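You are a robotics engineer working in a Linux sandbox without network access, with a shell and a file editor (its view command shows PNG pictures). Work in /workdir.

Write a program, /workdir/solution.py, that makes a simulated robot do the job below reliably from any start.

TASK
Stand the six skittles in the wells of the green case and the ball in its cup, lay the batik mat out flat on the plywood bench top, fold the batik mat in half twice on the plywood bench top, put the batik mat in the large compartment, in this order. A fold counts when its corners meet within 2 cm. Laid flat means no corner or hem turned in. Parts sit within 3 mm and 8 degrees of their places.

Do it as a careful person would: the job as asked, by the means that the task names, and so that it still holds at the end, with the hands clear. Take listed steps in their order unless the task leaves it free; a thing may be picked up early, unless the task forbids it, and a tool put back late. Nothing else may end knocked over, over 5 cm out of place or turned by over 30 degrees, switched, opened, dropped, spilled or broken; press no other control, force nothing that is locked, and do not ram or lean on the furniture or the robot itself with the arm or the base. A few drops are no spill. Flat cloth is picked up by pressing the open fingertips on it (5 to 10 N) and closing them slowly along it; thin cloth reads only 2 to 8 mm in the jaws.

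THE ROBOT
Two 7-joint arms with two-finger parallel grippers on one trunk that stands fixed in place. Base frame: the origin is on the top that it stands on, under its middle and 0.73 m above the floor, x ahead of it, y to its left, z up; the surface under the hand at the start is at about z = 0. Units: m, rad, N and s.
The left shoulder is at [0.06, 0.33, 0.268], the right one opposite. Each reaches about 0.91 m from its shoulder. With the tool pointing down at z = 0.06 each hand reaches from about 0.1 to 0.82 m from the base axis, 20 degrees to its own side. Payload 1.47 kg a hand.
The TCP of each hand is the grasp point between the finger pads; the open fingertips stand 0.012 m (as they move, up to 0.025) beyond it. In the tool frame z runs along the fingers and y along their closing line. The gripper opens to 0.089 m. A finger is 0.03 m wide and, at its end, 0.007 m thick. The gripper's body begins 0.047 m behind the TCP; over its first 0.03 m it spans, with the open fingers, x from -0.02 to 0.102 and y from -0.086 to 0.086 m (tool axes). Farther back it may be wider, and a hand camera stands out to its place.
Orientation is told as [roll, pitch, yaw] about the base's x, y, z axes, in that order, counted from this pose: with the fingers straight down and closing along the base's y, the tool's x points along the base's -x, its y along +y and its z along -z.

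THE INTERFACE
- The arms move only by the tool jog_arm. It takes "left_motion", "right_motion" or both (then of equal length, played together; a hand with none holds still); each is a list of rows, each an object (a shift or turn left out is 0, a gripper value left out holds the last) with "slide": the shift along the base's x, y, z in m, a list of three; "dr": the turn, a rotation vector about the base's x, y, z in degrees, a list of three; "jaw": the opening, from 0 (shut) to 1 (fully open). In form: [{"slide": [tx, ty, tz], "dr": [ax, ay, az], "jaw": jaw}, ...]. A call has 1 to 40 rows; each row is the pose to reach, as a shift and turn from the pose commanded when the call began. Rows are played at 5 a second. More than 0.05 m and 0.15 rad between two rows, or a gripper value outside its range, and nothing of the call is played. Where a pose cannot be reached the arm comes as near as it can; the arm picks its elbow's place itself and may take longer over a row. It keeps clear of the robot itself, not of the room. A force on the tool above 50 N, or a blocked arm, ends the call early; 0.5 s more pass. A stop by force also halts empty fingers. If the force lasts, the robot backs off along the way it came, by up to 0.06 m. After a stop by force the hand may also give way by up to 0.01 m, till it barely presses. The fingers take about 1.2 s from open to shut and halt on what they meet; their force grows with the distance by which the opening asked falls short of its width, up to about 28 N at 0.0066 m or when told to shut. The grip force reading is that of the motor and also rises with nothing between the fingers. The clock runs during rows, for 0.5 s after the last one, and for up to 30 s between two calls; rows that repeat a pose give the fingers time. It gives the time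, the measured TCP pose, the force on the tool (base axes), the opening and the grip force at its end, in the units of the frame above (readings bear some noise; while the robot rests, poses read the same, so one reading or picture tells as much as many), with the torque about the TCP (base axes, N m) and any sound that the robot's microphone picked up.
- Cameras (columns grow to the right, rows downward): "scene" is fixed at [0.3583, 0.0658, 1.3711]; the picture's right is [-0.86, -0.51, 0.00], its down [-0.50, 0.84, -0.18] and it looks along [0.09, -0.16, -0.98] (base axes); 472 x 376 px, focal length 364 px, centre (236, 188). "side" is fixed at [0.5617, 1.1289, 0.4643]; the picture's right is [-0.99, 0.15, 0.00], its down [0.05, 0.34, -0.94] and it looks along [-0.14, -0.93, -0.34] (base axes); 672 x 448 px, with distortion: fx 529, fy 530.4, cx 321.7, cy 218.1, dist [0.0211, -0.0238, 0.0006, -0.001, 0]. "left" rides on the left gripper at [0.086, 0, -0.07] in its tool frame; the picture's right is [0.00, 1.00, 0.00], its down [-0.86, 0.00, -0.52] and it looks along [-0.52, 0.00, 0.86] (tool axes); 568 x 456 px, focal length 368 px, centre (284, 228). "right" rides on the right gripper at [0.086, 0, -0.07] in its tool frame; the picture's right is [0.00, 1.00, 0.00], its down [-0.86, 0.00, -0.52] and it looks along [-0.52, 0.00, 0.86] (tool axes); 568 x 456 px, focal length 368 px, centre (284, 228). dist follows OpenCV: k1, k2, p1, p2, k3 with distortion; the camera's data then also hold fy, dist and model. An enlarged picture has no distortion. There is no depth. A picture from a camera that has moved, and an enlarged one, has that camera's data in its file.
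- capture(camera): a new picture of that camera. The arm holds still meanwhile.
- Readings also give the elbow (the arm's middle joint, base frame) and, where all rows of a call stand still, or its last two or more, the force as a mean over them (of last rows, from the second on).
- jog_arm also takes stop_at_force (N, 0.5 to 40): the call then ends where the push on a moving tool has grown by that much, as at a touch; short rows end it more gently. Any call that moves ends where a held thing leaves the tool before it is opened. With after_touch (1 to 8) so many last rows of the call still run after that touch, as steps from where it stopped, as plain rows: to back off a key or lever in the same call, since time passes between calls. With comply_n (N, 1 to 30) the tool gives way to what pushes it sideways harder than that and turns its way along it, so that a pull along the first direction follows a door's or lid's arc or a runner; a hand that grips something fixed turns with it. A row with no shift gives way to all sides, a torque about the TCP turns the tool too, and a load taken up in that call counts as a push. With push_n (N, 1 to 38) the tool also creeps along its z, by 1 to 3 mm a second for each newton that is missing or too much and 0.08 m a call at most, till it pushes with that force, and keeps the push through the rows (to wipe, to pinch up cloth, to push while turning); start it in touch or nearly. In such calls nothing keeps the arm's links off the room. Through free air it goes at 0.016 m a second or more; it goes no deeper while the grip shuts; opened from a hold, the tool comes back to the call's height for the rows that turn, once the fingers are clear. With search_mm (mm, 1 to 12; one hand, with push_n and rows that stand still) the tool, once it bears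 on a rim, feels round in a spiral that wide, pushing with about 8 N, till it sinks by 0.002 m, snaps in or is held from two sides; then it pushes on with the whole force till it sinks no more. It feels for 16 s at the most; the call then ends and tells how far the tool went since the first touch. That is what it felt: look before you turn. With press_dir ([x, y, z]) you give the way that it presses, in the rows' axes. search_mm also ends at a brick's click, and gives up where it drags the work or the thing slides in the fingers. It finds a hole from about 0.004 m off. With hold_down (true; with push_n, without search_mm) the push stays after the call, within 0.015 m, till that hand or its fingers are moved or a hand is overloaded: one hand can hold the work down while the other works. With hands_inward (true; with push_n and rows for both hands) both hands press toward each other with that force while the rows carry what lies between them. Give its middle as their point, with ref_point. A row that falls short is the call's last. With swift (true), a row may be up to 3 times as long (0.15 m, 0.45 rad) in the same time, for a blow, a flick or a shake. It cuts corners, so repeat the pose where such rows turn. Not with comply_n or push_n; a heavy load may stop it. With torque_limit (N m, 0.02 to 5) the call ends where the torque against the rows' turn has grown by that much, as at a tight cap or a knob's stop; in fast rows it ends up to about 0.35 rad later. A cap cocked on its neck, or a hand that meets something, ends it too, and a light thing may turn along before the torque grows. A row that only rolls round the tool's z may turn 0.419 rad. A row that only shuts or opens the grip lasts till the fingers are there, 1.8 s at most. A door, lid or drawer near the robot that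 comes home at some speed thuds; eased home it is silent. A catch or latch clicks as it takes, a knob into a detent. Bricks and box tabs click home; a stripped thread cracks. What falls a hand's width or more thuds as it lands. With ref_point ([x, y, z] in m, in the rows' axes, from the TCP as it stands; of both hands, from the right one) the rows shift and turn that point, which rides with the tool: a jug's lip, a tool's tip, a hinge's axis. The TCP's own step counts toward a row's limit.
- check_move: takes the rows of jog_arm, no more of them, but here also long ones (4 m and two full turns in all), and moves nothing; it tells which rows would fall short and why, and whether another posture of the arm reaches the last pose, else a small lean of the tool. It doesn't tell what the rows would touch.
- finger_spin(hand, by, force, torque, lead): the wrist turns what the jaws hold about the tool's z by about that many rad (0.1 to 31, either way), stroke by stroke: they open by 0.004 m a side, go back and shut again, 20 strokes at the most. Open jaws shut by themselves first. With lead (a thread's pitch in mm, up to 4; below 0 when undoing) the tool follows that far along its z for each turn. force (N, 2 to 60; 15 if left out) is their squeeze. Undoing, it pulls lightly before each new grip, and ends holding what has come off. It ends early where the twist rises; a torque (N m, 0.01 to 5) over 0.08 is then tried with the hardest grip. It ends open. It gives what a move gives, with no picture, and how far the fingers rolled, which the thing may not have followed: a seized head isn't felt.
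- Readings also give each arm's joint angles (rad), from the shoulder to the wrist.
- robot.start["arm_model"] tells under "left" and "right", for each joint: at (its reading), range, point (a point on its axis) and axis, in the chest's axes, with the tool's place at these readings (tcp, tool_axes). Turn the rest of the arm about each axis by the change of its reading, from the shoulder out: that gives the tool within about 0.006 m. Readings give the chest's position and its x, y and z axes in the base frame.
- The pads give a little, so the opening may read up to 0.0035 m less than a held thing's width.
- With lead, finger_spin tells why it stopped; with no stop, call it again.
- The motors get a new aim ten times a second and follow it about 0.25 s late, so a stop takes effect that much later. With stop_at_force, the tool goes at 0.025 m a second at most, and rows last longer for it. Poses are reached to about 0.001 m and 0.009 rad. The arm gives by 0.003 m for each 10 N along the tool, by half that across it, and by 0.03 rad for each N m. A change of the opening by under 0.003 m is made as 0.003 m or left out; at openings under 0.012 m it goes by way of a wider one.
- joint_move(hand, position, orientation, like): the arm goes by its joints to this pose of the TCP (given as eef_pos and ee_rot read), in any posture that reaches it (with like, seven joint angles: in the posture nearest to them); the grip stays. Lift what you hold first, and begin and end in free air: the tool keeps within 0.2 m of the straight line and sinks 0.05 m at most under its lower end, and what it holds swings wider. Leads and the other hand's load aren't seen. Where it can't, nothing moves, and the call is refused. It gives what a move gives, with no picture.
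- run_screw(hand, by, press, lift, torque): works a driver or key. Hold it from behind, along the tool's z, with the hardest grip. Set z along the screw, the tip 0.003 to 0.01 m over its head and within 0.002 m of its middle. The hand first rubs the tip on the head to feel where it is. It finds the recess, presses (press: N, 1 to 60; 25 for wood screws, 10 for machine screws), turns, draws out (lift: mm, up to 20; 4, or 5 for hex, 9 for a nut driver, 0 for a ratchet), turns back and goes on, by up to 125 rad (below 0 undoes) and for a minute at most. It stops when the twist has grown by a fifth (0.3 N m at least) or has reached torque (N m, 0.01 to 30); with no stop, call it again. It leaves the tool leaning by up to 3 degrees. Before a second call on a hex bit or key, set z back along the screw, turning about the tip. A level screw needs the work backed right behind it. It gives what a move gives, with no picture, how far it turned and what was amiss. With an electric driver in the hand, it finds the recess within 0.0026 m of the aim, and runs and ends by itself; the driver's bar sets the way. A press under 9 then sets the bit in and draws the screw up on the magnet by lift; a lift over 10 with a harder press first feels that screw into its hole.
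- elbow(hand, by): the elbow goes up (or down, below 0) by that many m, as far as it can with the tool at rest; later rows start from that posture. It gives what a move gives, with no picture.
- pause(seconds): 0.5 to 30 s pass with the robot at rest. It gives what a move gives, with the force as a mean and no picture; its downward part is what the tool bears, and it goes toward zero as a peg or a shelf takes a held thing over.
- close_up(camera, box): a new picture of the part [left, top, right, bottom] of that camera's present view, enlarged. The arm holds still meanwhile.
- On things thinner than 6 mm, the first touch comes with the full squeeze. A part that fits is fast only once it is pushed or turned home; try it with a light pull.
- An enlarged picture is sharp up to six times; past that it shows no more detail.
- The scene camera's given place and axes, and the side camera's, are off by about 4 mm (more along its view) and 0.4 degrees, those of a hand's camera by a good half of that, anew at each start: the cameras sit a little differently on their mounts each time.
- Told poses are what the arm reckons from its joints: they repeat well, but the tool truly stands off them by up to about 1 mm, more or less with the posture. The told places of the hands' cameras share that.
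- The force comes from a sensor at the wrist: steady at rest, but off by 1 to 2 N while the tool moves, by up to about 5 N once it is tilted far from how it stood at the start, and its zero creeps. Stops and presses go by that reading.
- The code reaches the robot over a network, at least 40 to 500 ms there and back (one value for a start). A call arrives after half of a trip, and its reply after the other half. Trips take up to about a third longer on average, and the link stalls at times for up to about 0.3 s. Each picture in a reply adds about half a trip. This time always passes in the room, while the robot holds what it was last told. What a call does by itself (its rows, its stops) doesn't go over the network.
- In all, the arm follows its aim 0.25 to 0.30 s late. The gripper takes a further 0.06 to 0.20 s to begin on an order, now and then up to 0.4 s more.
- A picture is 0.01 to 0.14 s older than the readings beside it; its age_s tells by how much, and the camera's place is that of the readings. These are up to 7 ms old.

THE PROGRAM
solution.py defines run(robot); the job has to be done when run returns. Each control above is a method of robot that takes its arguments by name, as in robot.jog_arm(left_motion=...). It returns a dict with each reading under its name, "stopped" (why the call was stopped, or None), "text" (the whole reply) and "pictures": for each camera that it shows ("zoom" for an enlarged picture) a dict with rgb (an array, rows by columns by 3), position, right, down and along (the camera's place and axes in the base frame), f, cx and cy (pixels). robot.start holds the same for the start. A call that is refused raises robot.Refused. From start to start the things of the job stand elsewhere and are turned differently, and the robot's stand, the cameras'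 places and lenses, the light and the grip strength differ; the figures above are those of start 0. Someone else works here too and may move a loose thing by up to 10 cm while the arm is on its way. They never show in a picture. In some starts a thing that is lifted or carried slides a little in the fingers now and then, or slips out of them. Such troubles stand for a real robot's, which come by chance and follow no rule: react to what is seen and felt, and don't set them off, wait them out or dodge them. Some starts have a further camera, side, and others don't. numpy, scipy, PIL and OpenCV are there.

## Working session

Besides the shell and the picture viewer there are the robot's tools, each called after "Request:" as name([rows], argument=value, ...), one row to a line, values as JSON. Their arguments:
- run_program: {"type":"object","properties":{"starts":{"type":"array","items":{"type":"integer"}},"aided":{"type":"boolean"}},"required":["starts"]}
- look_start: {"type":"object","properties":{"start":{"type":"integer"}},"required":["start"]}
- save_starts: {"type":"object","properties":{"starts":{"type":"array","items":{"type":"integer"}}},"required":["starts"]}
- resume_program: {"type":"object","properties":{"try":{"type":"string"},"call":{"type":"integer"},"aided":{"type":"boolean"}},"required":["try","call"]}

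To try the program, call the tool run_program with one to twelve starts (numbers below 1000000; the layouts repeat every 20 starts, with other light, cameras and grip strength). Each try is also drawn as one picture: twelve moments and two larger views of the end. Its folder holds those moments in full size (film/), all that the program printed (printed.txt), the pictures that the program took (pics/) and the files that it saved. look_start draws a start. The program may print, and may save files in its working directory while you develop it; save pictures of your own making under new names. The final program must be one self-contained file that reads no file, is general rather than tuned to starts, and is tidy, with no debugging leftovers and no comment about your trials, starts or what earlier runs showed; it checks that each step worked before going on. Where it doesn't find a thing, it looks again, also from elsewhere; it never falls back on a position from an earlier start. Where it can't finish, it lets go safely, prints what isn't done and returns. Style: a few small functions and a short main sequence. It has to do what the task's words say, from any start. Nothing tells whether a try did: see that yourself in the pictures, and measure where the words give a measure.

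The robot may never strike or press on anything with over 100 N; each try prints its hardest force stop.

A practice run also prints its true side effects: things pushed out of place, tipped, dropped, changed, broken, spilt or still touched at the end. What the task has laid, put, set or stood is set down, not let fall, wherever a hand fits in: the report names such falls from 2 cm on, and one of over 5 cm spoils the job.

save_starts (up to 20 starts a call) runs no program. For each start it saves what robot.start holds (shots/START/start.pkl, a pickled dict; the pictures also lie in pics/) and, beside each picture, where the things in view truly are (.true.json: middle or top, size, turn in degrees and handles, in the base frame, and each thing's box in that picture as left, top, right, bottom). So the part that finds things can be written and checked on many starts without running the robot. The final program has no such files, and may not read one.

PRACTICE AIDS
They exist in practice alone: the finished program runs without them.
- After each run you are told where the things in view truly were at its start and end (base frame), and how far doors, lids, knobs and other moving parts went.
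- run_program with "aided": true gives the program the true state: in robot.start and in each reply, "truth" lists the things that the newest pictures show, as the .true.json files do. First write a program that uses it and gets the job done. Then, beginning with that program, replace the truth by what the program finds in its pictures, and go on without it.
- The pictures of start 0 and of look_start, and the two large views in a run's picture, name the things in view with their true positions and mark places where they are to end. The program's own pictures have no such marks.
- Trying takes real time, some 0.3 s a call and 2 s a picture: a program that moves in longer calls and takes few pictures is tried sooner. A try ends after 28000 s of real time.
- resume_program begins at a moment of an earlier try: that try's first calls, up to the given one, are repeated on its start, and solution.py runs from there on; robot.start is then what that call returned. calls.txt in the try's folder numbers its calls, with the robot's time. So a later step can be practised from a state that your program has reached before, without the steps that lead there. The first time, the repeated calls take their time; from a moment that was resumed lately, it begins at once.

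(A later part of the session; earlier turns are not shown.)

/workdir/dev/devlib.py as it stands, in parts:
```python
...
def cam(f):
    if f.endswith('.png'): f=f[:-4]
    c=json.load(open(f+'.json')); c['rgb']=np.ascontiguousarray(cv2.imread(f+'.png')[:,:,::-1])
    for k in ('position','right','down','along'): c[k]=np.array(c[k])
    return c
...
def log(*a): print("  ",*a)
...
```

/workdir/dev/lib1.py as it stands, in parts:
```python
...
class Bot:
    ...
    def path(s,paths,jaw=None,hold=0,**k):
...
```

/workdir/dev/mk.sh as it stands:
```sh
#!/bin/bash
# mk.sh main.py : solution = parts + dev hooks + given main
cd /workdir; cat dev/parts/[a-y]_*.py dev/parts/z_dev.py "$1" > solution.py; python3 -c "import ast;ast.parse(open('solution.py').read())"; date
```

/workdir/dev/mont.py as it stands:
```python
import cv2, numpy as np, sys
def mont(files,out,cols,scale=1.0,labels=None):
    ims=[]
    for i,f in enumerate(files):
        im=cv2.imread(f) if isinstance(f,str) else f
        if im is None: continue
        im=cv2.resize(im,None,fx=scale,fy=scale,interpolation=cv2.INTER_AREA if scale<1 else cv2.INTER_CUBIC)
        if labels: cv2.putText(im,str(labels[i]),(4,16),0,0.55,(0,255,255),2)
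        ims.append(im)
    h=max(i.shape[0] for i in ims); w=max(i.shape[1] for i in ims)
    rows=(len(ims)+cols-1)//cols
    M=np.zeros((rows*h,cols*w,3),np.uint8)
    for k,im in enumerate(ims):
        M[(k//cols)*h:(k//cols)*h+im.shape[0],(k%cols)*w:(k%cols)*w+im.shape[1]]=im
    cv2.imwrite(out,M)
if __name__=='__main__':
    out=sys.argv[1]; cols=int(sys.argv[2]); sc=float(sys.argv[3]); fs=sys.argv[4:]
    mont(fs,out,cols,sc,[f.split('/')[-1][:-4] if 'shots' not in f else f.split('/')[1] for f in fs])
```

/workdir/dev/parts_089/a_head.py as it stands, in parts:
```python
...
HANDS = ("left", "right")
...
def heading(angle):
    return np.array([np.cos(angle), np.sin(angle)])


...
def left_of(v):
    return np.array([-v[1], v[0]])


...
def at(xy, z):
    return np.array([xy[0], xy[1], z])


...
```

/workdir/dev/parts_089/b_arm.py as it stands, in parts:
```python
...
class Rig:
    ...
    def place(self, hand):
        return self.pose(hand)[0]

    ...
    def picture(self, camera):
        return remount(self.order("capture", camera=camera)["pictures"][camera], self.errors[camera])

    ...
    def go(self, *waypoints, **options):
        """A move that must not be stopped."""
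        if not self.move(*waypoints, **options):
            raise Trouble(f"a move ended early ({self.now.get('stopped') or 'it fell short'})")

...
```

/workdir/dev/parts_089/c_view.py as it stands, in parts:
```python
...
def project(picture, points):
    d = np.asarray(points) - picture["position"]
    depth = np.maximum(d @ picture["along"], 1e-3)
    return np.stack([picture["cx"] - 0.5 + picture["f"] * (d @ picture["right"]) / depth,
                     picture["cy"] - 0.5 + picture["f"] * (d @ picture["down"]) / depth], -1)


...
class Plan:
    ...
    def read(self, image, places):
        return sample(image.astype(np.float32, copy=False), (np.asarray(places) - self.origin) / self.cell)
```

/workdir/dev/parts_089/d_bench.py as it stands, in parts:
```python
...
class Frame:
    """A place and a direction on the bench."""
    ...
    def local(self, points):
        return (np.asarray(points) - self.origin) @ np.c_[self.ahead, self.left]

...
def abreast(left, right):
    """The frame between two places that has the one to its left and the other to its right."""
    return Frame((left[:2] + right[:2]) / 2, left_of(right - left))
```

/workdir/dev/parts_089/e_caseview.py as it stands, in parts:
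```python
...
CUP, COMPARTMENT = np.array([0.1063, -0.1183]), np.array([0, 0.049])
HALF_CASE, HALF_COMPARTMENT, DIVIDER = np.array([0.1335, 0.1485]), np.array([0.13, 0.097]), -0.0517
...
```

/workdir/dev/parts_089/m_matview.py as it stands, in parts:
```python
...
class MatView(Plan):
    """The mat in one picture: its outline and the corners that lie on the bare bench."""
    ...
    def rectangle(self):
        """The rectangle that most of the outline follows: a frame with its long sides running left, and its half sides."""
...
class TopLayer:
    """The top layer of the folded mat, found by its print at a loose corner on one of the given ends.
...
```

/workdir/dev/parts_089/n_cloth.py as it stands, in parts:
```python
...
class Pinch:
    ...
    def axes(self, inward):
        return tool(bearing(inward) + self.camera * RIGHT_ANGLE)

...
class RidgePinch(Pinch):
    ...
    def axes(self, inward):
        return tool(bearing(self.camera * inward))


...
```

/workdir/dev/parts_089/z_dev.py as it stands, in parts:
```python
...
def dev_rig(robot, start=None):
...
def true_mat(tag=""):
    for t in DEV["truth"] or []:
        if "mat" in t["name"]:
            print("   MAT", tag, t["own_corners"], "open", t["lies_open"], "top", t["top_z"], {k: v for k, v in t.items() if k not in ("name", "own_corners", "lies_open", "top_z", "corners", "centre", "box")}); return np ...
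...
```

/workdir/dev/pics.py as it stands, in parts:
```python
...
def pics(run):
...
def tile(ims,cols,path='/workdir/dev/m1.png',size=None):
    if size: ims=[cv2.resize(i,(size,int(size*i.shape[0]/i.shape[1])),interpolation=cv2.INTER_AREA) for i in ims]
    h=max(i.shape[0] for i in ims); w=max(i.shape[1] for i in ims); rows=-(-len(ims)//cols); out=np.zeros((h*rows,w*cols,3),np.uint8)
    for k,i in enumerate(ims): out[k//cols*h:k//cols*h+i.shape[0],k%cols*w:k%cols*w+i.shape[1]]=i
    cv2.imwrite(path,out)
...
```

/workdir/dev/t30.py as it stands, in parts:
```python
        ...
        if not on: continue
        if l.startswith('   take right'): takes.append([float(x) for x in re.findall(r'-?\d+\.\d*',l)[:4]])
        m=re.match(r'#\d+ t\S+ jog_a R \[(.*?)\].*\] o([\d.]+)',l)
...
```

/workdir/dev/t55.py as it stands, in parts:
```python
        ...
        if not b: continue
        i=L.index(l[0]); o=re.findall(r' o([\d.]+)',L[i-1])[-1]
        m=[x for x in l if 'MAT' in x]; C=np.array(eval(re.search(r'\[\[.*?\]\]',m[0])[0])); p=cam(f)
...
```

```bash
cd /workdir; cat dev/pics.py; cat dev/t47.py; ls runs | awk -F_ '{print $1}' | sort | uniq -c | tail -22 | tr '\n' ' '
```

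```text
"""pics(run): list of (call index, file, following log lines)"""
from devlib import *
def pics(run):
    L=open(run+'/log.txt').read().split('\n'); files=sorted(f for f in glob.glob(run+'/pics/*.png') if '/000_' not in f)
    idx=[i for i,l in enumerate(L) if l.startswith('#') and ' pic ' in l]
    out=[]
    for i,f in zip(idx,files[len(files)-len(idx):]):
        j=i+1
        while j<len(L) and not L[j].startswith('#'): j+=1
        out.append((f,L[i:j]))
    return out
def tile(ims,cols,path='/workdir/dev/m1.png',size=None):
    if size: ims=[cv2.resize(i,(size,int(size*i.shape[0]/i.shape[1])),interpolation=cv2.INTER_AREA) for i in ims]
    h=max(i.shape[0] for i in ims); w=max(i.shape[1] for i in ims); rows=-(-len(ims)//cols); out=np.zeros((h*rows,w*cols,3),np.uint8)
    for k,i in enumerate(ims): out[k//cols*h:k//cols*h+i.shape[0],k%cols*w:k%cols*w+i.shape[1]]=i
    cv2.imwrite(path,out)
def label(im,t): cv2.putText(im,t,(3,28),0,0.6*max(1,im.shape[1]/330),(0,255,255),2); return im
import sys,re; sys.path.insert(0,'/workdir/dev')
from pics import *
import devlib; devlib.__dict__['log']=lambda *a:None
ims=[]
def crop(f,l,tag):
    p=cam(f); m=[x for x in l if 'MAT' in x]; C=np.array(eval(re.search(r'\[\[.*?\]\]',m[0])[0])); v=MatView(p,C[:,:2].mean(0) if tag[0]=='S' else None or MatView(p,C[:,:2].mean(0)).middle)
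    fr,h=v.rectangle(); fr=Frame(fr.origin,fr.ahead*np.sign(fr.ahead[0])); w=0.165 if tag[0]=='S' else 0.095
    a,b=np.meshgrid(np.arange(w,-w,-0.001),np.arange(0.225,-0.225,-0.001),indexing='ij')
    uv=project(p,np.c_[fr.origin+a.reshape(-1,1)*fr.ahead+b.reshape(-1,1)*fr.left,np.zeros(a.size)]).reshape(*a.shape,2).astype(np.float32)
    im=cv2.remap(p['rgb'][:,:,::-1].copy(),uv[...,0],uv[...,1],cv2.INTER_CUBIC)
    for k,c in enumerate(C):
        x,y=fr.local(c[:2]); q=(int((0.225-y)*1000),int((w-x)*1000)); cv2.circle(im,q,3,[(0,0,255),(0,255,0),(255,255,0),(255,0,255)][k],-1); cv2.putText(im,'%d'%(c[2]*1000),(q[0]+int(np.sign(y)*(25+20*(k%2)*(tag[0]!='S')))-8,q[1]+(18 if k<2 or tag[0]=='S' and x>0 else -8)),0,0.45,[(0,0,255),(0,255,0),(255,255,0),(255,0,255)][k],2)
    return im,C
for run in sorted(glob.glob(f'/workdir/runs/{sys.argv[1]}_*')):
    prev=None
    for f,l in pics(run):
        s=[x for x in l if x.startswith(('   step','   spread'))]
        if not s: continue
        if s[0].startswith('   step1') and prev[1][-3:] and any(x.startswith(('   step0','   spread')) for x in prev[1]):
            a,_=crop(*prev,'S'); b,C=crop(f,l,'F'); g=sorted(gap(x,y) for x in C for y in C)[4::2][:2]
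            ims.append(label(np.vstack([a,b]),'            %s %d %d'%(run[-3:],g[0]*1000,g[1]*1000)))
        prev=(f,l)
tile(ims,4)
      1 068      12 069       1 070       1 071       1 072       1 073       1 074       1 075       1 076       1 077      12 078      12 079      12 080      12 081       1 082      12 083       1 084       1 085       1 086       1 087       1 088      12 089 
```

```bash
cd /workdir; cat > dev/t56.py <<'E'
import sys,re; sys.path.insert(0,'/workdir/dev')
from pics import *
import devlib; devlib.__dict__['log']=lambda *a:None
rows=[]
for run in sorted(glob.glob('/workdir/runs/0[78][0-9]_*')):
    if run.split('/')[-1][:3] not in ('078','079','080','081','083','089'): continue
    for f,l in pics(run):
        s=[x for x in l if x.startswith('   step1')]
        if not s: continue
        p=cam(f); m=[x for x in l if 'MAT' in x]; C=np.array(eval(re.search(r'\[\[.*?\]\]',m[0])[0]))
        v=MatView(p,MatView(p,C[:,:2].mean(0)).middle); fr,h=v.rectangle(); fr=Frame(fr.origin,fr.ahead*np.sign(fr.ahead[0]))
        O=fr.local(v.outline); T=fr.local(C[:,:2])
        for e in (1,-1):
            k=np.flatnonzero(T[:,1]*e>0)
            if len(k)!=2: continue
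            t=TopLayer(v,[e*int(np.sign(v.rectangle()[0].left@fr.left))])
            al,ac=t.axes@(v.outline-t.corner).T
            w=[np.ptp(O[abs(O[:,1]*e-h[1]+d)<0.008,0]) for d in (0.025,0.06,0.1,0.2)]
            rows.append((abs(T[k[0],0]-T[k[1],0]),run[-12:],e,(1000*np.array(w)).round(),(1000*t.slip).round(),t.hidden,round(1000*ac[abs(al-0.04)<0.025].max()),(1000*T[k,0]-1000*fr.local(t.corner)[0]).round(),1000*C[k,2]))
rows.sort(key=lambda r:-r[0]); print(len(rows))
for r in rows[:22]+rows[60:70]: print('%.0f'%(r[0]*1000),*r[1:])
W=np.array([r[3] for r in rows]); print(W.mean(0),W.std(0),np.percentile(W[:,0],[1,10,50,90,99]))
E
time python3 dev/t56.py
```

```text
108
34 081_start135 -1 [146. 145. 148. 150.] [ 4. 19.] 0 129 [-14.  20.] [ 3. 12.]
31 078_start117 1 [142. 142. 142. 145.] [-0. 12.] 7 134 [-17.  14.] [3. 1.]
28 081_start129 1 [146. 144. 146. 145.] [1. 1.] 0 144 [  7. -22.] [9. 1.]
28 081_start132 1 [155. 153. 145. 148.] [ 2. 25.] 0 130 [-4. 24.] [1. 1.]
27 078_start112 1 [155. 151. 148. 147.] [ 0. 26.] 0 128 [-5. 22.] [7. 4.]
26 089_start158 -1 [144. 148. 152. 148.] [13. -2.] 0 148 [ -0. -26.] [1. 3.]
25 078_start113 -1 [141. 141. 142. 146.] [ 9. -0.] 0 143 [-29.  -3.] [ 1. 23.]
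25 081_start135 1 [154. 149. 149. 152.] [ 0. 25.] 0 129 [ 2. 27.] [11. 11.]
25 078_start113 1 [146. 145. 146. 146.] [-0.  1.] 0 144 [-25.  -0.] [1. 5.]
24 078_start118 -1 [144. 144. 144. 144.] [4. 1.] 0 144 [ -5. -29.] [12.  1.]
23 081_start131 1 [152. 149. 146. 145.] [-0. 24.] 0 129 [ 2. 25.] [ 2. 11.]
23 078_start119 1 [145. 143. 145. 145.] [1. 1.] 0 144 [-10. -33.] [4. 1.]
22 081_start138 -1 [149. 148. 149. 150.] [ 1. 21.] 0 130 [ 7. 30.] [ 4. 10.]
21 078_start122 -1 [144. 142. 144. 142.] [0. 2.] 0 142 [ -4. -25.] [1. 1.]
20 081_start133 -1 [145. 145. 144. 146.] [ 0. 17.] 0 131 [ 0. 20.] [6. 1.]
20 083_start145 1 [146. 145. 147. 145.] [3. 2.] 0 145 [ -4. -23.] [16. 10.]
19 s/080_start9 1 [147. 147. 148. 145.] [ 2. -1.] 0 147 [  7. -13.] [1. 1.]
18 081_start134 1 [147. 145. 148. 148.] [ 2. -1.] 0 146 [-15. -33.] [1. 1.]
18 089_start160 -1 [144. 145. 147. 146.] [3. 0.] 0 145 [-11.   7.] [ 1. 11.]
16 081_start138 1 [152. 147. 147. 151.] [ 1. 21.] 0 130 [ 6. 23.] [ 8. 18.]
15 078_start113 -1 [145. 146. 147. 147.] [3. 2.] 0 145 [-20.  -5.] [ 7. 25.]
14 083_start142 1 [144. 143. 148. 146.] [ 2. -0.] 0 145 [ -2. -15.] [ 7. 10.]
5 078_start116 -1 [137. 145. 146. 146.] [8. 1.] 0 144 [ -9. -13.] [9. 8.]
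4 081_start128 -1 [142. 143. 144. 144.] [4. 1.] 0 143 [5. 9.] [3. 1.]
4 089_start162 -1 [146. 143. 144. 146.] [2. 2.] 0 145 [ 6. 11.] [ 1. 10.]
4 089_start152 -1 [144. 143. 145. 145.] [ 0. -0.] 0 145 [-7. -3.] [1. 6.]
4 089_start159 -1 [142. 143. 146. 144.] [2. 1.] 0 143 [-11.  -7.] [ 2. 10.]
4 078_start121 1 [151. 150. 152. 152.] [ 2. -1.] 0 149 [4. 0.] [1. 1.]
4 083_start141 -1 [143. 146. 146. 146.] [4. 2.] 0 144 [3. 7.] [ 1. 13.]
4 081_start128 1 [136. 141. 143. 145.] [0. 4.] 3 136 [14. 17.] [2. 1.]
4 089_start152 1 [146. 144. 145. 145.] [3. 1.] 0 144 [-6. -2.] [1. 1.]
4 083_start148 1 [145. 145. 144. 144.] [3. 1.] 0 145 [9. 5.] [4. 1.]
[144.7685 144.4352 145.7222 145.8241] [3.7947 2.6815 2.2845 1.9899] [134.14 141.   145.   149.   154.93]
real	0m15.182s
user	0m14.652s
sys	0m1.009s
```

```bash
cd /workdir; sed -n '258,266p' runs/089_start158/calls.txt | cut -c1-150; cat dev/xlib.py | head -30; ls dev/main_*.py
```

```text
258 536.2 s jog_arm
259 538.5 s jog_arm
260 540.5 s jog_arm
261 545.3 s jog_arm
262 546.6 s jog_arm
263 549.1 s jog_arm
264 551.5 s jog_arm
265 553.6 s pause
266 555.8 s jog_arm
def peek(rig, p, r=0.13):
    try: zoom(rig, "side", p, r)
    except Exception as e: log("no side", e)
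def play(rig, hand, poses, widths, **options):
    place, axes = rig.pose(hand)
    rows = [{"slide": (p - place).tolist(), "dr": np.degrees(turn_between(axes, rot)).tolist(), "jaw": float(np.clip(w / FULL_OPENING, 0, 1))} for (p, rot), w in zip(poses, widths)]
    r = rig.order("jog_arm", **{hand + "_motion": rows}, **options)
    log("moment", np.round(np.array(r[hand + "_moment"]) @ rig.pose(hand)[1], 3))
    return not r["stopped"]
def gather(mat, hand, pinch, h, force=7, margin=0.009):
    rig = mat.rig; inward = pinch.spot.inward
    rig.travel({hand: pinch.pose(0.17)}, {hand: [pinch.pose(z) for z in (0.1, 0.02, 0.1, 0.17)]}, 0.04)
    pinch.spot = mat.look_from(hand, pinch.spot, pinch.find); inward = pinch.spot.inward
    inner = pinch.spot.tip + pinch.depth * inward
    def pose(w, z):
        w = max(w, 0.008); lean = np.arcsin(h / (w + 0.007)); axes = tool(bearing(inward) + pinch.camera * RIGHT_ANGLE, lean, bearing(inward))
        return at(inner - (w / 2 + FINGERTIP * np.sin(lean)) * inward, z), axes
    w0 = pinch.depth + margin
    rig.go({hand: pose(w0, 0.055)}, {hand: pose(w0, TOUCH_Z + 0.005)}, step=0.03, width=w0)
    play(rig, hand, [rig.pose(hand)] * 5, [w0] * 5, push_n=force)
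    z = rig.place(hand)[2]; ws = list(np.linspace(w0, 0, 11)[1:]) + [0, 0]
    play(rig, hand, [pose(w, z) for w in ws], ws, push_n=force)
    mat.held[hand] = pinch
    rig.move({hand: (at(rig.place(hand), 0.045), pinch.axes(inward))}, width=0.0)
def corners(rig, frame, tag, pic=True):
    if pic: rig.picture("right")
    c = np.array([t for t in DEV["truth"] if "mat" in t["name"]][0]["own_corners"])
    print("RES", tag, [(np.r_[frame.local(p[:2]), p[2]] * 1000).round().astype(int).tolist() for p in c], round(1000 * max(gap(a, b) for a in c for b in c)))
def results(): return "".join(l for l in open("log.txt") if "RES" in l)
def variant():
dev/main_all.py
dev/main_cloth.py
dev/main_flat.py
dev/main_kit.py
dev/main_s.py
dev/main_s2.py
dev/main_unfold.py
dev/main_x1.py
dev/main_x10.py
dev/main_x11.py
dev/main_x12.py
dev/main_x13.py
dev/main_x14.py
dev/main_x15.py
dev/main_x16.py
dev/main_x17.py
dev/main_x18.py
dev/main_x19.py
dev/main_x2.py
dev/main_x20.py
dev/main_x21.py
dev/main_x22.py
dev/main_x23.py
dev/main_x24.py
dev/main_x25.py
dev/main_x26.py
dev/main_x27.py
dev/main_x28.py
dev/main_x3.py
dev/main_x30.py
dev/main_x31.py
dev/main_x4.py
dev/main_x5.py
dev/main_x6.py
dev/main_x7.py
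dev/main_x8.py
dev/main_x9.py
```

```bash
cd /workdir; cat > dev/main_x32.py <<'E'
def work(robot):
    rig = dev_rig(robot)
    for z in (0.047, 0.065, 0.085, 0.11, 0.14):
        rig.go({h: (at(rig.place(h), z), None) for h in HANDS}, step=0.02)
        for h in HANDS: rig.picture(h)
        f = abreast(*map(rig.place, HANDS)); c = true_mat()
        print("RES", z, [(np.r_[f.local(p[:2]), p[2]] * 1000).round().astype(int).tolist() for p in c])
    return "".join(l for l in open("log.txt") if "RES" in l)
E
dev/mk.sh dev/main_x32.py
```

```text
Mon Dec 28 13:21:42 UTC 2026
```

Request:
resume_program(try="089_start158", call=262, aided=true)

```text
start 158: the program ran to its end; ended at 563 s after 18 calls; force stops 0; side effects: game mat is still touched; picture: runs/090_start158/film.png
truly, at the start (base frame, m): green game case middle [0.695, 0.176, 0.012], turned 118.0 degrees; red ball middle [0.601, 0.245, 0.02], turned 118.0 degrees; wooden skittle middle [0.733, 0.094, 0.041], turned 118.0 degrees; wooden skittle middle [0.696, 0.152, 0.041], turned 118.0 degrees; wooden skittle middle [0.669, 0.215, 0.041], turned 118.0 degrees; wooden skittle middle [0.651, 0.057, 0.041], turned 118.0 degrees; wooden skittle middle [0.623, 0.119, 0.041], turned 118.0 degrees; wooden skittle middle [0.587, 0.177, 0.041], turned 118.0 degrees; batik mat middle [0.365, 0.183, 0.025], its own corners [[0.421, 0.109, 0.001], [0.265, 0.172, 0.001], [0.332, 0.139, 0.013], [0.448, 0.226, 0.008]], 18% lying open; plywood bench top top [0.546, -0.058, 0.0], turned -180.0 degrees; large compartment top [0.652, 0.153, 0.004], turned 118.0 degrees
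truly, at the end (base frame, m): green game case middle [0.695, 0.176, 0.012], turned 118.0 degrees; red ball middle [0.749, 0.326, 0.024], turned 107.0 degrees; wooden skittle middle [0.852, 0.141, 0.041], turned 118.0 degrees; wooden skittle middle [0.798, 0.152, 0.041], turned 119.0 degrees; wooden skittle middle [0.766, 0.213, 0.041], turned 118.0 degrees; wooden skittle middle [0.732, 0.276, 0.041], turned 118.0 degrees; wooden skittle middle [0.786, 0.265, 0.041], turned 118.0 degrees; wooden skittle middle [0.819, 0.203, 0.041], turned 119.0 degrees; batik mat middle [0.426, -0.102, 0.056], its own corners [[0.372, 0.107, 0.001], [0.564, -0.262, 0.001], [0.506, -0.303, 0.017], [0.291, 0.053, 0.001]], 30% lying open; plywood bench top top [0.546, -0.058, 0.0], turned -180.0 degrees; large compartment top [0.652, 0.153, 0.004], turned 118.0 degrees; teal t-shirt middle [0.895, -0.201, 0.032], its own corners (two of the hem, then the upper outer ends) [[0.891, -0.122, 0.001], [0.899, -0.194, 0.001], [0.797, -0.25, 0.001], [0.972, -0.146, 0.001]], the middle of its top edge [0.873, -0.284, 0.005], 20% lying open
RES 0.047 [[130, 209, 1], [128, -209, 1], [-120, -214, 1], [-130, 202, 1]]
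RES 0.065 [[122, 207, 1], [120, -209, 1], [-110, -214, 1], [-123, 199, 1]]
RES 0.085 [[108, 206, 1], [106, -208, 1], [-95, -216, 1], [-111, 197, 1]]
RES 0.11 [[90, 206, 1], [83, -209, 1], [-70, -217, 3], [-91, 197, 1]]
RES 0.14 [[45, 207, 1], [49, -209, 1], [-22, -219, 17], [-51, 195, 1]]
```

```bash
cd /workdir; cat > dev/t57.py <<'E'
import sys,re; sys.path.insert(0,'/workdir/dev')
from pics import *
import devlib; devlib.__dict__['log']=lambda *a:None
R=[]
for run in sorted(glob.glob('/workdir/runs/0[78][0-9]_*')):
    if run.split('/')[-1][:3] not in ('078','081','089'): continue
    L=open(run+'/log.txt').read().split('\n')
    for f,l in pics(run):
        b=[x for x in l if 'behind' in x]
        if not b: continue
        i=L.index(l[0]); o=float(re.findall(r' o([\d.]+)',L[i-1])[-1])
        tk=[x for x in L[:i] if x.startswith('   take right')][-1]; m=re.search(r'-> \[(.*?)\] (-?\d+)',tk); tip=np.array(m[1].split(),float); inw=heading(np.radians(int(m[2])))
        ah=left_of(inw); ah=ah*np.sign(ah[0])
        m=[x for x in l if 'MAT' in x]; C=np.array(eval(re.search(r'\[\[.*?\]\]',m[0])[0])); p=cam(f)
        k=np.argsort(np.linalg.norm(C[:,:2]-tip,axis=1))[:2]
        v=MatView(p,tip,0.19)
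        a,bb=np.meshgrid(np.arange(0.13,-0.02,-0.001),np.arange(-0.11,0.12,0.001),indexing='ij')
        P=tip+a[...,None]*inw+bb[...,None]*ah
        uv=project(p,np.concatenate([P,np.zeros((*a.shape,1))],-1)).astype(np.float32)
        im=cv2.remap(p['rgb'][:,:,::-1].copy(),uv[...,0],uv[...,1],cv2.INTER_LINEAR)
        M=np.nan_to_num(v.read(v.mask,P))>0.5 if v.outline is not None else np.zeros(a.shape,bool)
        cv2.drawContours(im,cv2.findContours(M.astype(np.uint8),0,1)[0],-1,(0,255,0),1)
        for c in C[k]: cv2.circle(im,(int(((c[:2]-tip)@ah+0.11)*1000),int((0.13-(c[:2]-tip)@inw)*1000)),3,(0,0,255),-1)
        if o<9.4: R.append((C[k,2].min(),cv2.putText(im,'%s o%.1f z%d/%d'%(run[-3:],o,*(1000*C[k,2])),(3,144),0,0.5,(0,255,255),1),M))
R.sort(key=lambda x:x[0]); print(len(R))
tile([r[1] for r in R],7)
E
python3 dev/t57.py
```

```text
31
```

View /workdir/dev/m1.png

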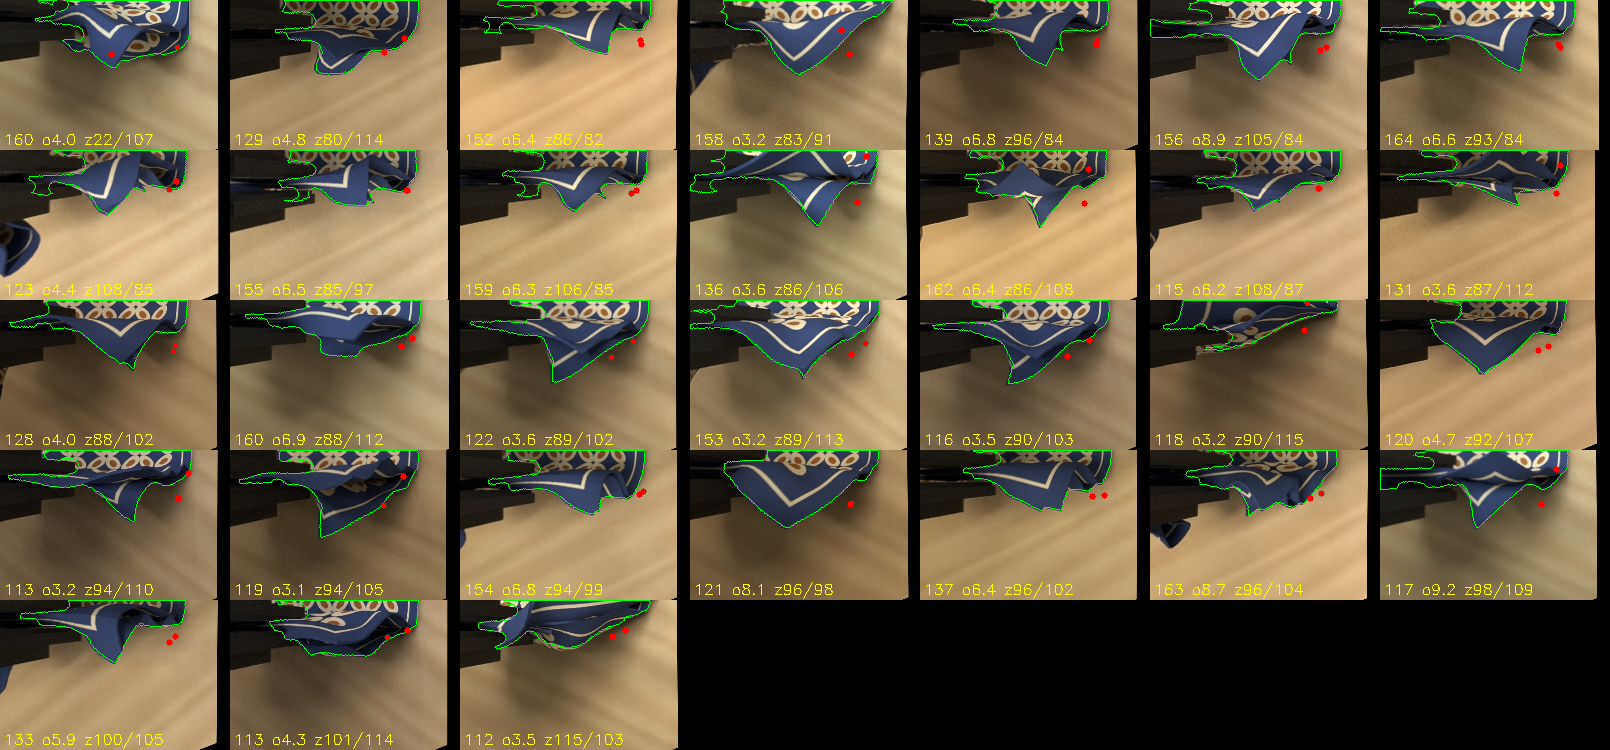

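```bash
cd /workdir; cat >> dev/t57.py <<'E'
for z,im,M in R:
    f=lambda A,B: np.mean([M[int(130-a),int(b+110)] for a in A for b in B])
    print('%d:%.1f,%.1f,%.1f'%(z*1000,f((5,10,15,20),range(-20,60,10)),f((70,75,80),(55,60,65,70)),f((75,80,85),(60,65,70))),end='  ')
E
python3 dev/t57.py; grep -h behind runs/0[78]*/log.txt | awk '{printf "%.2f ", $2}'; echo; grep -v '^#\|MAT\|^    area' runs/089_start158/log.txt | sed -n '/step1 sides/,$p' | cut -c1-170 | grep -v 'take \|site ' | head -60
```

```text
31
22:0.0,0.2,0.6  80:0.0,0.0,0.1  82:0.0,0.0,0.0  83:0.0,0.0,0.0  84:0.0,0.0,0.0  84:0.0,0.0,0.0  84:0.0,0.0,0.0  85:0.0,0.0,0.0  85:0.0,0.0,0.0  85:0.0,0.0,0.0  86:0.0,0.0,0.0  86:0.0,0.0,0.0  87:0.0,0.0,0.0  87:0.0,0.0,0.0  88:0.0,0.0,0.0  88:0.0,0.0,0.0  89:0.0,0.0,0.0  89:0.0,0.0,0.0  90:0.0,0.0,0.0  90:0.0,0.0,0.0  92:0.0,0.0,0.0  94:0.0,0.0,0.0  94:0.0,0.0,0.0  94:0.0,0.0,0.1  96:0.0,0.0,0.0  96:0.0,0.0,0.0  96:0.0,0.0,0.0  98:0.0,0.0,0.0  100:0.0,0.0,0.0  101:0.0,0.0,0.0  103:0.0,0.0,0.0  0.99 0.00 0.00 0.00 0.00 0.00 0.00 1.00 1.00 0.00 0.00 0.00 0.00 0.00 0.00 0.00 1.00 0.00 0.00 0.00 0.00 0.96 0.86 0.86 0.00 0.00 0.00 0.00 0.99 0.83 1.00 0.00 0.00 0.00 0.00 0.97 0.00 0.00 0.00 0.00 0.00 0.00 0.00 0.00 0.00 0.00 0.00 0.00 0.00 
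   step1 sides [145 417] area 0.510 flaws [5 1 9 6] 8 true [[68, 214, 2], [69, -203, 1], [43, -214, 3], [65, 203, 1]] gaps [ 11  28 406 417 418 429]
   call 273
   top 0 [1. 2.]
   top 0 [13. -2.]
   top 0 [13. -2.]
   top 0 [1. 2.]
   behind 0.0
   crease -1 0.055 0.026647704991039186 0.022617519352950834
   crease -1 0.028 0.015610899303180485 0.011580713665092134
   crease -1 0.008312786769343373 0.002346501626206583 -0.0016836840118817685
   top 0 [ 9. 29.]
   MARK r 0 [ 9. 29.] [[-10, -14, 3], [-1, -29, 9], [2, 6, 19], [1, -11, 2]]
   top 0 [ 6. 29.]
   step2 sides [154 201] area 0.264 flaws [2 1 4 6] 7 true [[62, 105, 3], [78, 96, 7], [48, 98, 10], [59, 93, 1]] gaps [12 15 17 19 20 30]
   call 321
   top 0 [ 6. 29.]
   MARK end [[-7, -15, 3], [2, -30, 7], [0, 0, 10], [5, -11, 1]]
   top 0 [ 6. 29.]
   tail [0.503 0.173] 0.0 True 0.1581774330594433
   tail [ 0.459 -0.111] 0.97161037 True 0.1839195387134573
Looking again, since the mat could not be pinched.
   step0 sides [133 184] area 0.179 flaws [37 29 24 11] 28 true [[-2, -57, 1], [-36, -7, 1], [-32, -27, 1], [20, -15, 1]] gaps [20 43 47 52 56 61]
   call 405
   best 1.948 310
   span 0.1327047097883116
   step0 sides [162 170] area 0.206 flaws [31 32 18  3] 44 true [[-16, -64, 1], [-51, -2, 1], [-76, -16, 1], [26, -22, 1]] gaps [ 29  59  71  77  79 102]
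   call 427
   best 1.976 374
   span 0.156484727689318
   step0 sides [155 197] area 0.242 flaws [19 17 19 12] 20 true [[1, -76, 1], [-62, -30, 1], [-51, -56, 1], [27, -12, 1]] gaps [28 55 69 78 89 91]
   call 448
   best 2.497 644
   span 0.24024764306856372
   step0 sides [130 303] area 0.264 flaws [24 35  6 24] 65 true [[61, 76, 1], [15, -130, 1], [32, -124, 1], [-12, 85, 1]] gaps [ 18  73 202 211 214 217]
   call 475
   best 1.94 574
   span 0.287407393781023
   step0 sides [120 354] area 0.321 flaws [38 35  1 16] 56 true [[76, 154, 1], [28, -152, 1], [33, -147, 3], [1, 81, 1]] gaps [  7 104 230 235 303 309]
   call 495
   best -0.103 0
   best 2.126 278
   span 0.36762960979768755
   step0 sides [ 82 398] area 0.316 flaws [50  4  3  1] 68 true [[47, 191, 1], [12, -164, 1], [49, -176, 1], [-5, 115, 1]] gaps [ 39  92 279 296 357 368]
   call 516
   best -1.0 0
   best 2.011 252
   span 0.36181572657915245
Traceback (most recent call last):
  File "solution.py", line 1918, in main
    try: note = work(robot)
                ~~~~^^^^^^^
  File "solution.py", line 1957, in full
    dev_rig(robot); job(robot)
                    ~~~^^^^^^^
  File "solution.py", line 1865, in run
    stow(mat)
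    ~~~~^^^^^
  File "solution.py", line 1841, in stow
    step(view)
    ~~~~^^^^^^
```

```bash
cd /workdir; awk '/^#32[2-9] |^#3[3-9][0-9] |^#40[0-5] |take |tail /' runs/089_start158/log.txt | sed -n '/^#322/,$p' | sed 's/ c[0-9.-]* s[0-9.-]*//g' | cut -c1-140 | awk 'NR<62'; grep -h -A1 'step2 sides' runs/0[78]*/log.txt | grep -o 'gaps.*' | awk '{print $NF}' | tr -d ']' | sort -n | tr '\n' ' '
```

```text
#322 pic {'camera': 'scene'}
#323 t663.2 joint L [0.279 0.062 0.189] r[ 0  0 75] F[0.0, 0.4, -0.3] o40.5
#324 t664.5 jog_a L [0.279 0.063 0.171] r[ 0  0 75] F[-0.6, 0.5, -0.5] o40.5
#325 pic {'camera': 'left'}
   take left [0.267 0.066] -> [0.267 0.068] -16 0.05 True
#326 t667.1 jog_a L [0.279 0.064 0.058] r[ 0  0 73] F[-0.1, 0.8, -0.6] o43.2
#327 t669.3 jog_a L [0.28  0.064 0.03 ] r[ 0  0 74] F[-0.3, 0.3, 0.0] o43.2
#328 t671.3 jog_a L [0.281 0.063 0.027] r[-1  0 74] F[1.2, 1.7, 6.8] o44.0
#329 t676.8 jog_a L [0.282 0.063 0.029] r[-1  1 74] F[1.0, 0.5, 7.5] o4.1
#330 t678.1 jog_a L [0.279 0.065 0.044] r[ 0  0 74] F[0.0, 0.2, -0.4] o4.1
#331 t679.7 jog_a L [0.279 0.065 0.159] r[ 0  0 74] F[0.0, 0.7, -0.7] o4.1
#332 t687.4 jog_a L [0.359 0.239 0.1  ] r[   0    0 -175] F[0.1, 0.4, -0.9] o4.1
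#333 pic {'camera': 'scene', 'box': [159, 169, 296, 279]}
   tail [0.503 0.173] 0.0 True 0.1581774330594433
#334 t691.6 joint R [0.542 0.147 0.19 ] r[  0   0 -88] F[-0.1, -0.1, 0.0] o88.8
#335 t693.5 jog_a R [0.491 0.173 0.17 ] r[  0   0 -88] F[-0.1, 0.0, -0.2] o40.5
#336 pic {'camera': 'right'}
   take right [0.503 0.173] -> [0.501 0.157] 179 0.0 True
#337 t696.1 jog_a R [0.488 0.157 0.058] r[  0   0 -91] F[0.1, -0.6, 0.2] o43.2
#338 t698.3 jog_a R [0.489 0.157 0.03 ] r[  0   0 -92] F[0.0, -0.1, 0.1] o43.2
#339 t700.4 jog_a R [0.489 0.158 0.027] r[  0   0 -92] F[-1.0, -1.8, 7.1] o43.5
#340 t705.2 jog_a R [0.487 0.161 0.028] r[  0   0 -91] F[-3.3, 0.4, 6.4] o4.1
#341 t706.4 jog_a R [0.488 0.157 0.042] r[  0  -1 -91] F[-1.0, 0.0, -0.7] o3.2
#342 t709.1 jog_a L [0.36  0.239 0.06 ] r[   0    0 -175] F[-0.1, 0.4, 0.0] o4.1
#343 t711.3 jog_a L [0.36  0.239 0.06 ] r[   0    0 -175] F[-0.2, 0.4, -0.1] o42.4
#344 t713.2 jog_a L [0.358 0.239 0.19 ] r[   0    0 -175] F[0.1, 0.1, 0.0] o42.4
#345 t714.5 jog_a L [0.344 0.248 0.19 ] r[   0    0 -175] F[0.0, 0.4, -0.1] o42.4
#346 t717.5 joint L [0.38  0.481 0.481] r[  0  63 180] F[0.5, 0.5, -0.2] o42.4
#347 t719.1 jog_a R [0.488 0.158 0.16 ] r[  0  -1 -91] F[0.1, 0.1, -0.6] o3.2
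#348 t722.1 jog_a R [0.427 0.029 0.286] r[   1    7 -122] F[-0.2, 0.1, -0.3] o3.2
#349 t723.6 elbow R [0.427 0.028 0.286] r[   1    7 -122] F[-0.2, 0.1, -0.5] o3.2
#350 t730.0 jog_a R [ 0.411 -0.289  0.1  ] r[   0    0 -175] F[0.2, 0.4, 0.4] o3.2
#351 pic {'camera': 'scene', 'box': [169, 168, 307, 277]}
   tail [ 0.459 -0.111] 0.97161037 True 0.1839195387134573
#352 t734.3 joint L [ 0.469 -0.09   0.19 ] r[   0    0 -177] F[0.0, 0.6, -0.2] o42.4
#353 t735.8 jog_a L [ 0.459 -0.123  0.17 ] r[   0    0 -177] F[0.5, 0.7, -0.2] o39.7
#354 pic {'camera': 'left'}
   take left [ 0.459 -0.111] -> [ 0.459 -0.109] -87 0.88 True
#355 t738.8 jog_a L [ 0.459 -0.122  0.058] r[   0    0 -176] F[0.3, 0.3, -0.2] o42.4
#356 t740.9 jog_a L [ 0.46  -0.121  0.03 ] r[   0    0 -177] F[0.0, 0.6, -0.2] o42.4
#357 t743.0 jog_a L [ 0.46  -0.124  0.027] r[   1    0 -177] F[-1.3, 0.0, 6.1] o43.2
#358 t748.1 jog_a L [ 0.46  -0.123  0.026] r[   0    0 -177] F[-1.9, 0.5, 7.1] o0.0
#359 t749.6 jog_a L [ 0.46  -0.121  0.042] r[   0    0 -176] F[0.2, 0.5, -0.1] o0.0
#360 t752.0 jog_a L [ 0.46  -0.121  0.042] r[   0    0 -176] F[-0.1, 0.4, -0.3] o43.2
#361 t753.9 jog_a L [ 0.46  -0.12   0.169] r[   0    0 -176] F[0.1, 1.1, -0.9] o43.2
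#362 pic {'camera': 'left'}
   take left [ 0.459 -0.109] -> [ 0.454 -0.101] -83 0.98 True
#363 t756.9 jog_a L [ 0.456 -0.115  0.059] r[   0    0 -173] F[0.0, 0.4, -0.1] o45.9
#364 t759.0 jog_a L [ 0.456 -0.115  0.03 ] r[   0    0 -173] F[0.0, 0.2, 0.1] o45.9
#365 t761.0 jog_a L [ 0.456 -0.117  0.027] r[   1    0 -173] F[0.0, 0.0, 5.6] o46.7
#366 t766.0 jog_a L [ 0.456 -0.116  0.026] r[   0    0 -173] F[-0.1, 0.3, 6.6] o0.0
#367 t767.3 jog_a L [ 0.455 -0.114  0.042] r[   0    0 -173] F[0.1, 0.3, 0.5] o0.0
#368 t769.8 jog_a L [ 0.455 -0.114  0.041] r[   0    0 -173] F[0.0, 0.6, -0.1] o45.9
#369 t771.6 jog_a L [ 0.456 -0.114  0.17 ] r[   0    0 -173] F[-0.1, 0.7, -0.5] o45.9
#370 pic {'camera': 'left'}
   take left [ 0.454 -0.101] -> [ 0.453 -0.099] -85 1.0 True
#371 t774.2 jog_a L [ 0.454 -0.115  0.059] r[   0    0 -175] F[0.2, 0.3, -0.5] o49.1
#372 t776.5 jog_a L [ 0.454 -0.114  0.03 ] r[   0    0 -175] F[0.1, 0.4, -0.1] o49.1
#373 t778.7 jog_a L [ 0.454 -0.116  0.027] r[   0    0 -175] F[-0.2, 0.0, 5.7] o49.7
#374 t783.0 jog_a L [ 0.454 -0.116  0.026] r[   0    0 -175] F[0.1, -1.4, 7.0] o0.0
#375 t784.4 jog_a L [ 0.454 -0.114  0.04 ] r[   0    0 -175] F[0.0, 0.5, -0.5] o0.0
8 9 9 11 12 12 12 13 13 14 14 14 14 14 14 15 15 16 17 18 20 22 25 29 30 30 42 48 49 150 164 170 
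```

```bash
cd /workdir; for f in runs/078*/log.txt runs/081*/log.txt runs/089*/log.txt; do awk -v f=${f:14:3} '/^   top/{t=$0} /step2 sides/{sub(/.*gaps/,"");g=$0; getline; getline; getline; print f, t, g, $0}' $f; done | tr -s ' ' | cut -c1-150
```

```text
112 top 13 [ 3. 14.] [ 6 18 21 148 164 164] MAT [[0.389, 0.014, 0.005], [0.41, 0.177, 0.004], [0.416, 0.176, 0.006], [0.402, 0.161, 0.005]] open 0.27 
113 top 0 [7. 7.] [ 3 5 7 14 15 15] MAT [[0.346, 0.108, 0.001], [0.35, 0.101, 0.014], [0.349, 0.111, 0.004], [0.352, 0.111, 0.003]] open 0.27 top 0.02
113 top 0 [ 4. -4.] [13 17 21 33 41 42] MAT [[0.351, 0.112, 0.018], [0.33, 0.08, 0.001], [0.339, 0.112, 0.001], [0.355, 0.112, 0.006]] open 0.27 top 0
115 top 0 [8. 2.] [ 2 5 7 14 17 18] MAT [[0.589, -0.21, 0.002], [0.59, -0.205, 0.002], [0.587, -0.2, 0.015], [0.588, -0.212, 0.002]] open 0.27 top 0.0
117 top 0 [5. 9.] [ 5 7 7 9 11 13] MAT [[0.416, 0.156, 0.002], [0.418, 0.161, 0.003], [0.411, 0.157, 0.007], [0.415, 0.149, 0.001]] open 0.26 top 0.02
119 top 0 [7. 6.] [ 6 11 14 25 27 30] MAT [[0.375, 0.11, 0.001], [0.379, 0.102, 0.007], [0.377, 0.103, 0.013], [0.365, 0.082, 0.001]] open 0.26 top 0.
120 top 0 [5. 4.] [ 3 7 10 11 12 14] MAT [[0.616, -0.194, 0.01], [0.609, -0.197, 0.001], [0.606, -0.198, 0.001], [0.609, -0.193, 0.01]] open 0.26 top 
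121 top 0 [2. 6.] [ 3 5 8 8 10 11] MAT [[0.379, 0.114, 0.002], [0.377, 0.117, 0.009], [0.378, 0.114, 0.01], [0.376, 0.11, 0.001]] open 0.26 top 0.02 {
122 top 0 [9. 2.] [ 6 10 10 11 13 16] MAT [[0.424, 0.166, 0.007], [0.435, 0.154, 0.009], [0.431, 0.158, 0.01], [0.423, 0.157, 0.004]] open 0.27 top 0.
122 top 10 [-102. 2.] [ 21 25 27 147 161 170] MAT [[0.6, -0.217, 0.002], [0.585, -0.231, 0.004], [0.551, -0.064, 0.001], [0.574, -0.209, 0.001]] open 
123 top 0 [7. 1.] [ 5 7 10 11 12 15] MAT [[0.584, -0.224, 0.002], [0.583, -0.231, 0.002], [0.583, -0.221, 0.013], [0.58, -0.222, 0.001]] open 0.26 top
128 top 0 [7. 2.] [ 2 21 25 26 29 29] MAT [[0.396, 0.164, 0.002], [0.419, 0.165, 0.014], [0.417, 0.165, 0.015], [0.403, 0.144, 0.001]] open 0.27 top 0
129 top 5 [24. 2.] [ 5 21 23 36 43 48] MAT [[0.615, -0.27, 0.001], [0.595, -0.264, 0.001], [0.592, -0.268, 0.001], [0.628, -0.24, 0.016]] open 0.28 to
131 top 0 [8. 6.] [ 7 8 8 12 13 17] MAT [[0.572, -0.234, 0.011], [0.57, -0.235, 0.004], [0.569, -0.246, 0.008], [0.577, -0.231, 0.005]] open 0.26 top 
133 top 0 [6. 4.] [ 7 10 10 19 19 20] MAT [[0.587, -0.229, 0.01], [0.574, -0.24, 0.001], [0.585, -0.225, 0.001], [0.582, -0.224, 0.011]] open 0.26 top
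134 top 9 [-105. 5.] [ 4 14 17 139 142 150] MAT [[0.539, -0.283, 0.013], [0.545, -0.27, 0.003], [0.543, -0.273, 0.004], [0.509, -0.136, 0.014]] open 0
136 top 0 [-0. 4.] [ 9 14 16 18 20 22] MAT [[0.407, 0.151, 0.005], [0.409, 0.143, 0.001], [0.392, 0.15, 0.001], [0.403, 0.131, 0.003]] open 0.26 top 0
137 top 0 [3. 4.] [4 4 6 7 8 9] MAT [[0.599, -0.222, 0.004], [0.595, -0.222, 0.003], [0.591, -0.222, 0.001], [0.593, -0.22, 0.008]] open 0.26 top 0.02
139 top 0 [ 4. -2.] [ 5 6 6 8 10 12] MAT [[0.381, 0.104, 0.003], [0.382, 0.111, 0.007], [0.383, 0.105, 0.008], [0.376, 0.102, 0.001]] open 0.27 top 0.
152 top 0 [2. 3.] [ 3 4 11 12 13 14] MAT [[0.586, -0.228, 0.013], [0.582, -0.23, 0.001], [0.585, -0.23, 0.002], [0.59, -0.229, 0.013]] open 0.26 top 0
153 top 0 [-2. 5.] [ 6 7 8 11 11 13] MAT [[0.331, 0.105, 0.003], [0.326, 0.111, 0.006], [0.325, 0.107, 0.012], [0.327, 0.101, 0.001]] open 0.26 top 0.
154 top 0 [5. 5.] [3 4 8 8 9 9] MAT [[0.524, -0.285, 0.009], [0.526, -0.28, 0.003], [0.524, -0.281, 0.001], [0.523, -0.281, 0.01]] open 0.27 top 0.02 
155 top 0 [2. 5.] [ 5 5 9 11 12 14] MAT [[0.576, -0.231, 0.012], [0.572, -0.23, 0.001], [0.575, -0.228, 0.004], [0.581, -0.232, 0.012]] open 0.27 top 
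156 top 0 [-3. 1.] [ 6 6 8 9 11 12] MAT [[0.389, 0.142, 0.009], [0.387, 0.135, 0.001], [0.389, 0.142, 0.003], [0.384, 0.146, 0.003]] open 0.27 top 0.0
158 top 0 [ 6. 29.] [12 15 17 19 20 30] MAT [[0.398, 0.131, 0.003], [0.416, 0.129, 0.007], [0.388, 0.119, 0.01], [0.4, 0.119, 0.001]] open 0.28 top 0.
159 top 0 [ 4. -1.] [ 3 6 8 10 11 14] MAT [[0.537, -0.272, 0.013], [0.532, -0.277, 0.001], [0.537, -0.275, 0.003], [0.54, -0.275, 0.003]] open 0.27 to
160 top 6 [8. 3.] [ 3 24 26 28 31 49] MAT [[0.386, 0.216, 0.006], [0.405, 0.198, 0.002], [0.402, 0.199, 0.001], [0.433, 0.202, 0.001]] open 0.29 top 0
160 top 0 [3. 2.] [ 9 13 19 22 25 25] MAT [[0.416, 0.169, 0.001], [0.416, 0.166, 0.026], [0.418, 0.176, 0.006], [0.423, 0.158, 0.003]] open 0.27 top 0
162 top 0 [-3. 6.] [2 5 5 8 8 8] MAT [[0.584, -0.224, 0.009], [0.583, -0.226, 0.001], [0.588, -0.225, 0.002], [0.588, -0.227, 0.003]] open 0.26 top 0.
163 top 0 [6. 7.] [ 6 8 8 11 13 14] MAT [[0.575, -0.242, 0.013], [0.578, -0.236, 0.008], [0.575, -0.237, 0.001], [0.569, -0.241, 0.013]] open 0.26 top
164 top 0 [-0. 2.] [ 4 6 7 9 9 12] MAT [[0.391, 0.124, 0.003], [0.392, 0.131, 0.009], [0.39, 0.125, 0.01], [0.388, 0.123, 0.001]] open 0.27 top 0.021 
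```

```bash
cd /workdir; for f in runs/081*/log.txt runs/089*/log.txt; do awk -v f=${f:14:3} '/^   top/{t=$0} /step3 sides/{g=$0; sub(/true.*gaps/,"",g); print f, t, g}' $f; done | tr -s ' ' | cut -c1-150; cat > dev/t58.py <<'E'
import sys,re; sys.path.insert(0,'/workdir/dev')
from pics import *
import devlib; devlib.__dict__['log']=lambda *a:None
for run in sorted(glob.glob('/workdir/runs/08[19]_*')):
    L=open(run+'/log.txt').read().split('\n')
    for f,l in pics(run):
        if not any(x.startswith('   step3') for x in l): continue
        i=L.index(l[0]); s=[x for x in L[:i] if x.startswith('   survey')][-1]; m=re.search(r'\[(.*?)\] (-?[\d.]+)',s); case=Frame(np.array(m[1].split(),float),heading(np.radians(float(m[2]))))
        p=cam(f); v=MatView(p,case(*COMPARTMENT))
        O=case.local(v.outline)-COMPARTMENT
        print(run[-3:],((HALF_COMPARTMENT-O.max(0))*1000).round(),((HALF_COMPARTMENT+O.min(0))*1000).round(),end=' | ')
E
python3 dev/t58.py
```

```text
128 top 0 [11. 4.] step3 sides [149 202] area 0.258 flaws [1 3 8 5] 7 [ 8 12 13 15 21 26]
133 top 0 [ 9. -0.] step3 sides [146 208] area 0.259 flaws [5 3 1 3] 5 [ 7 14 17 21 21 24]
133 top 0 [ 8. -0.] step3 sides [146 206] area 0.256 flaws [5 0 2 4] 5 [ 7 13 16 16 20 21]
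136 top 0 [ 9. -3.] step3 sides [149 206] area 0.261 flaws [5 6 4 5] 6 [ 6 14 18 19 19 21]
137 top 0 [9. 0.] step3 sides [147 204] area 0.256 flaws [2 2 2 2] 7 [ 3 4 5 9 9 11]
139 top 0 [ 8. -0.] step3 sides [146 203] area 0.253 flaws [1 1 4 1] 6 [ 5 7 9 9 9 13]
152 top 0 [ 7. -2.] step3 sides [148 203] area 0.255 flaws [5 3 2 1] 5 [ 3 4 12 14 14 16]
153 top 0 [ 9. -2.] step3 sides [149 206] area 0.260 flaws [4 4 0 4] 6 [ 4 5 7 10 11 14]
154 top 0 [9. 2.] step3 sides [149 207] area 0.264 flaws [1 2 6 0] 9 [ 1 5 11 11 12 12]
154 top 0 [10. 5.] step3 sides [149 204] area 0.260 flaws [4 2 6 1] 11 [ 2 5 12 13 13 13]
154 top 0 [9. 4.] step3 sides [148 205] area 0.260 flaws [1 3 1 1] 8 [ 2 9 9 10 12 13]
155 top 0 [ 8. -1.] step3 sides [148 203] area 0.256 flaws [3 2 5 1] 5 [ 4 6 9 11 13 15]
156 top 0 [9. 2.] step3 sides [146 205] area 0.255 flaws [0 1 6 2] 6 [ 4 4 4 9 11 11]
159 top 0 [ 8. -1.] step3 sides [148 208] area 0.263 flaws [5 2 2 0] 5 [ 2 5 7 12 13 17]
160 top 0 [9. 2.] step3 sides [145 203] area 0.251 flaws [1 1 4 2] 8 [11 11 18 22 25 28]
162 top 0 [8. 3.] step3 sides [148 207] area 0.260 flaws [3 3 3 1] 6 [ 2 5 6 8 9 12]
163 top 0 [9. 2.] step3 sides [145 203] area 0.254 flaws [3 6 1 3] 10 [ 7 7 7 12 13 18]
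164 top 0 [9. 2.] step3 sides [146 206] area 0.257 flaws [2 4 1 2] 6 [ 2 8 9 10 13 13]
128 [52. 15.] [-7. 21.] | 133 [-11.  21.] [52. 10.] | 133 [ 7. 26.] [34. 10.] | 136 [22.  2.] [23. 35.] | 137 [28. 25.] [18. 13.] | 139 [22.  1.] [16. 23.] | 152 [38. 26.] [12. 14.] | 153 [30. 22.] [17. 13.] | 154 [13. 15.] [28.  5.] | 154 [17. 15.] [24.  8.] | 154 [22. 21.] [21.  6.] | 155 [23. 14.] [28. 21.] | 156 [21. 24.] [24. 14.] | 159 [42. 19.] [ 3. 16.] | 160 [37. 28.] [ 9. 12.] | 162 [19. 29.] [27. 12.] | 163 [15. 26.] [28.  8.] | 164 [24. 20.] [22. 20.] | 
```

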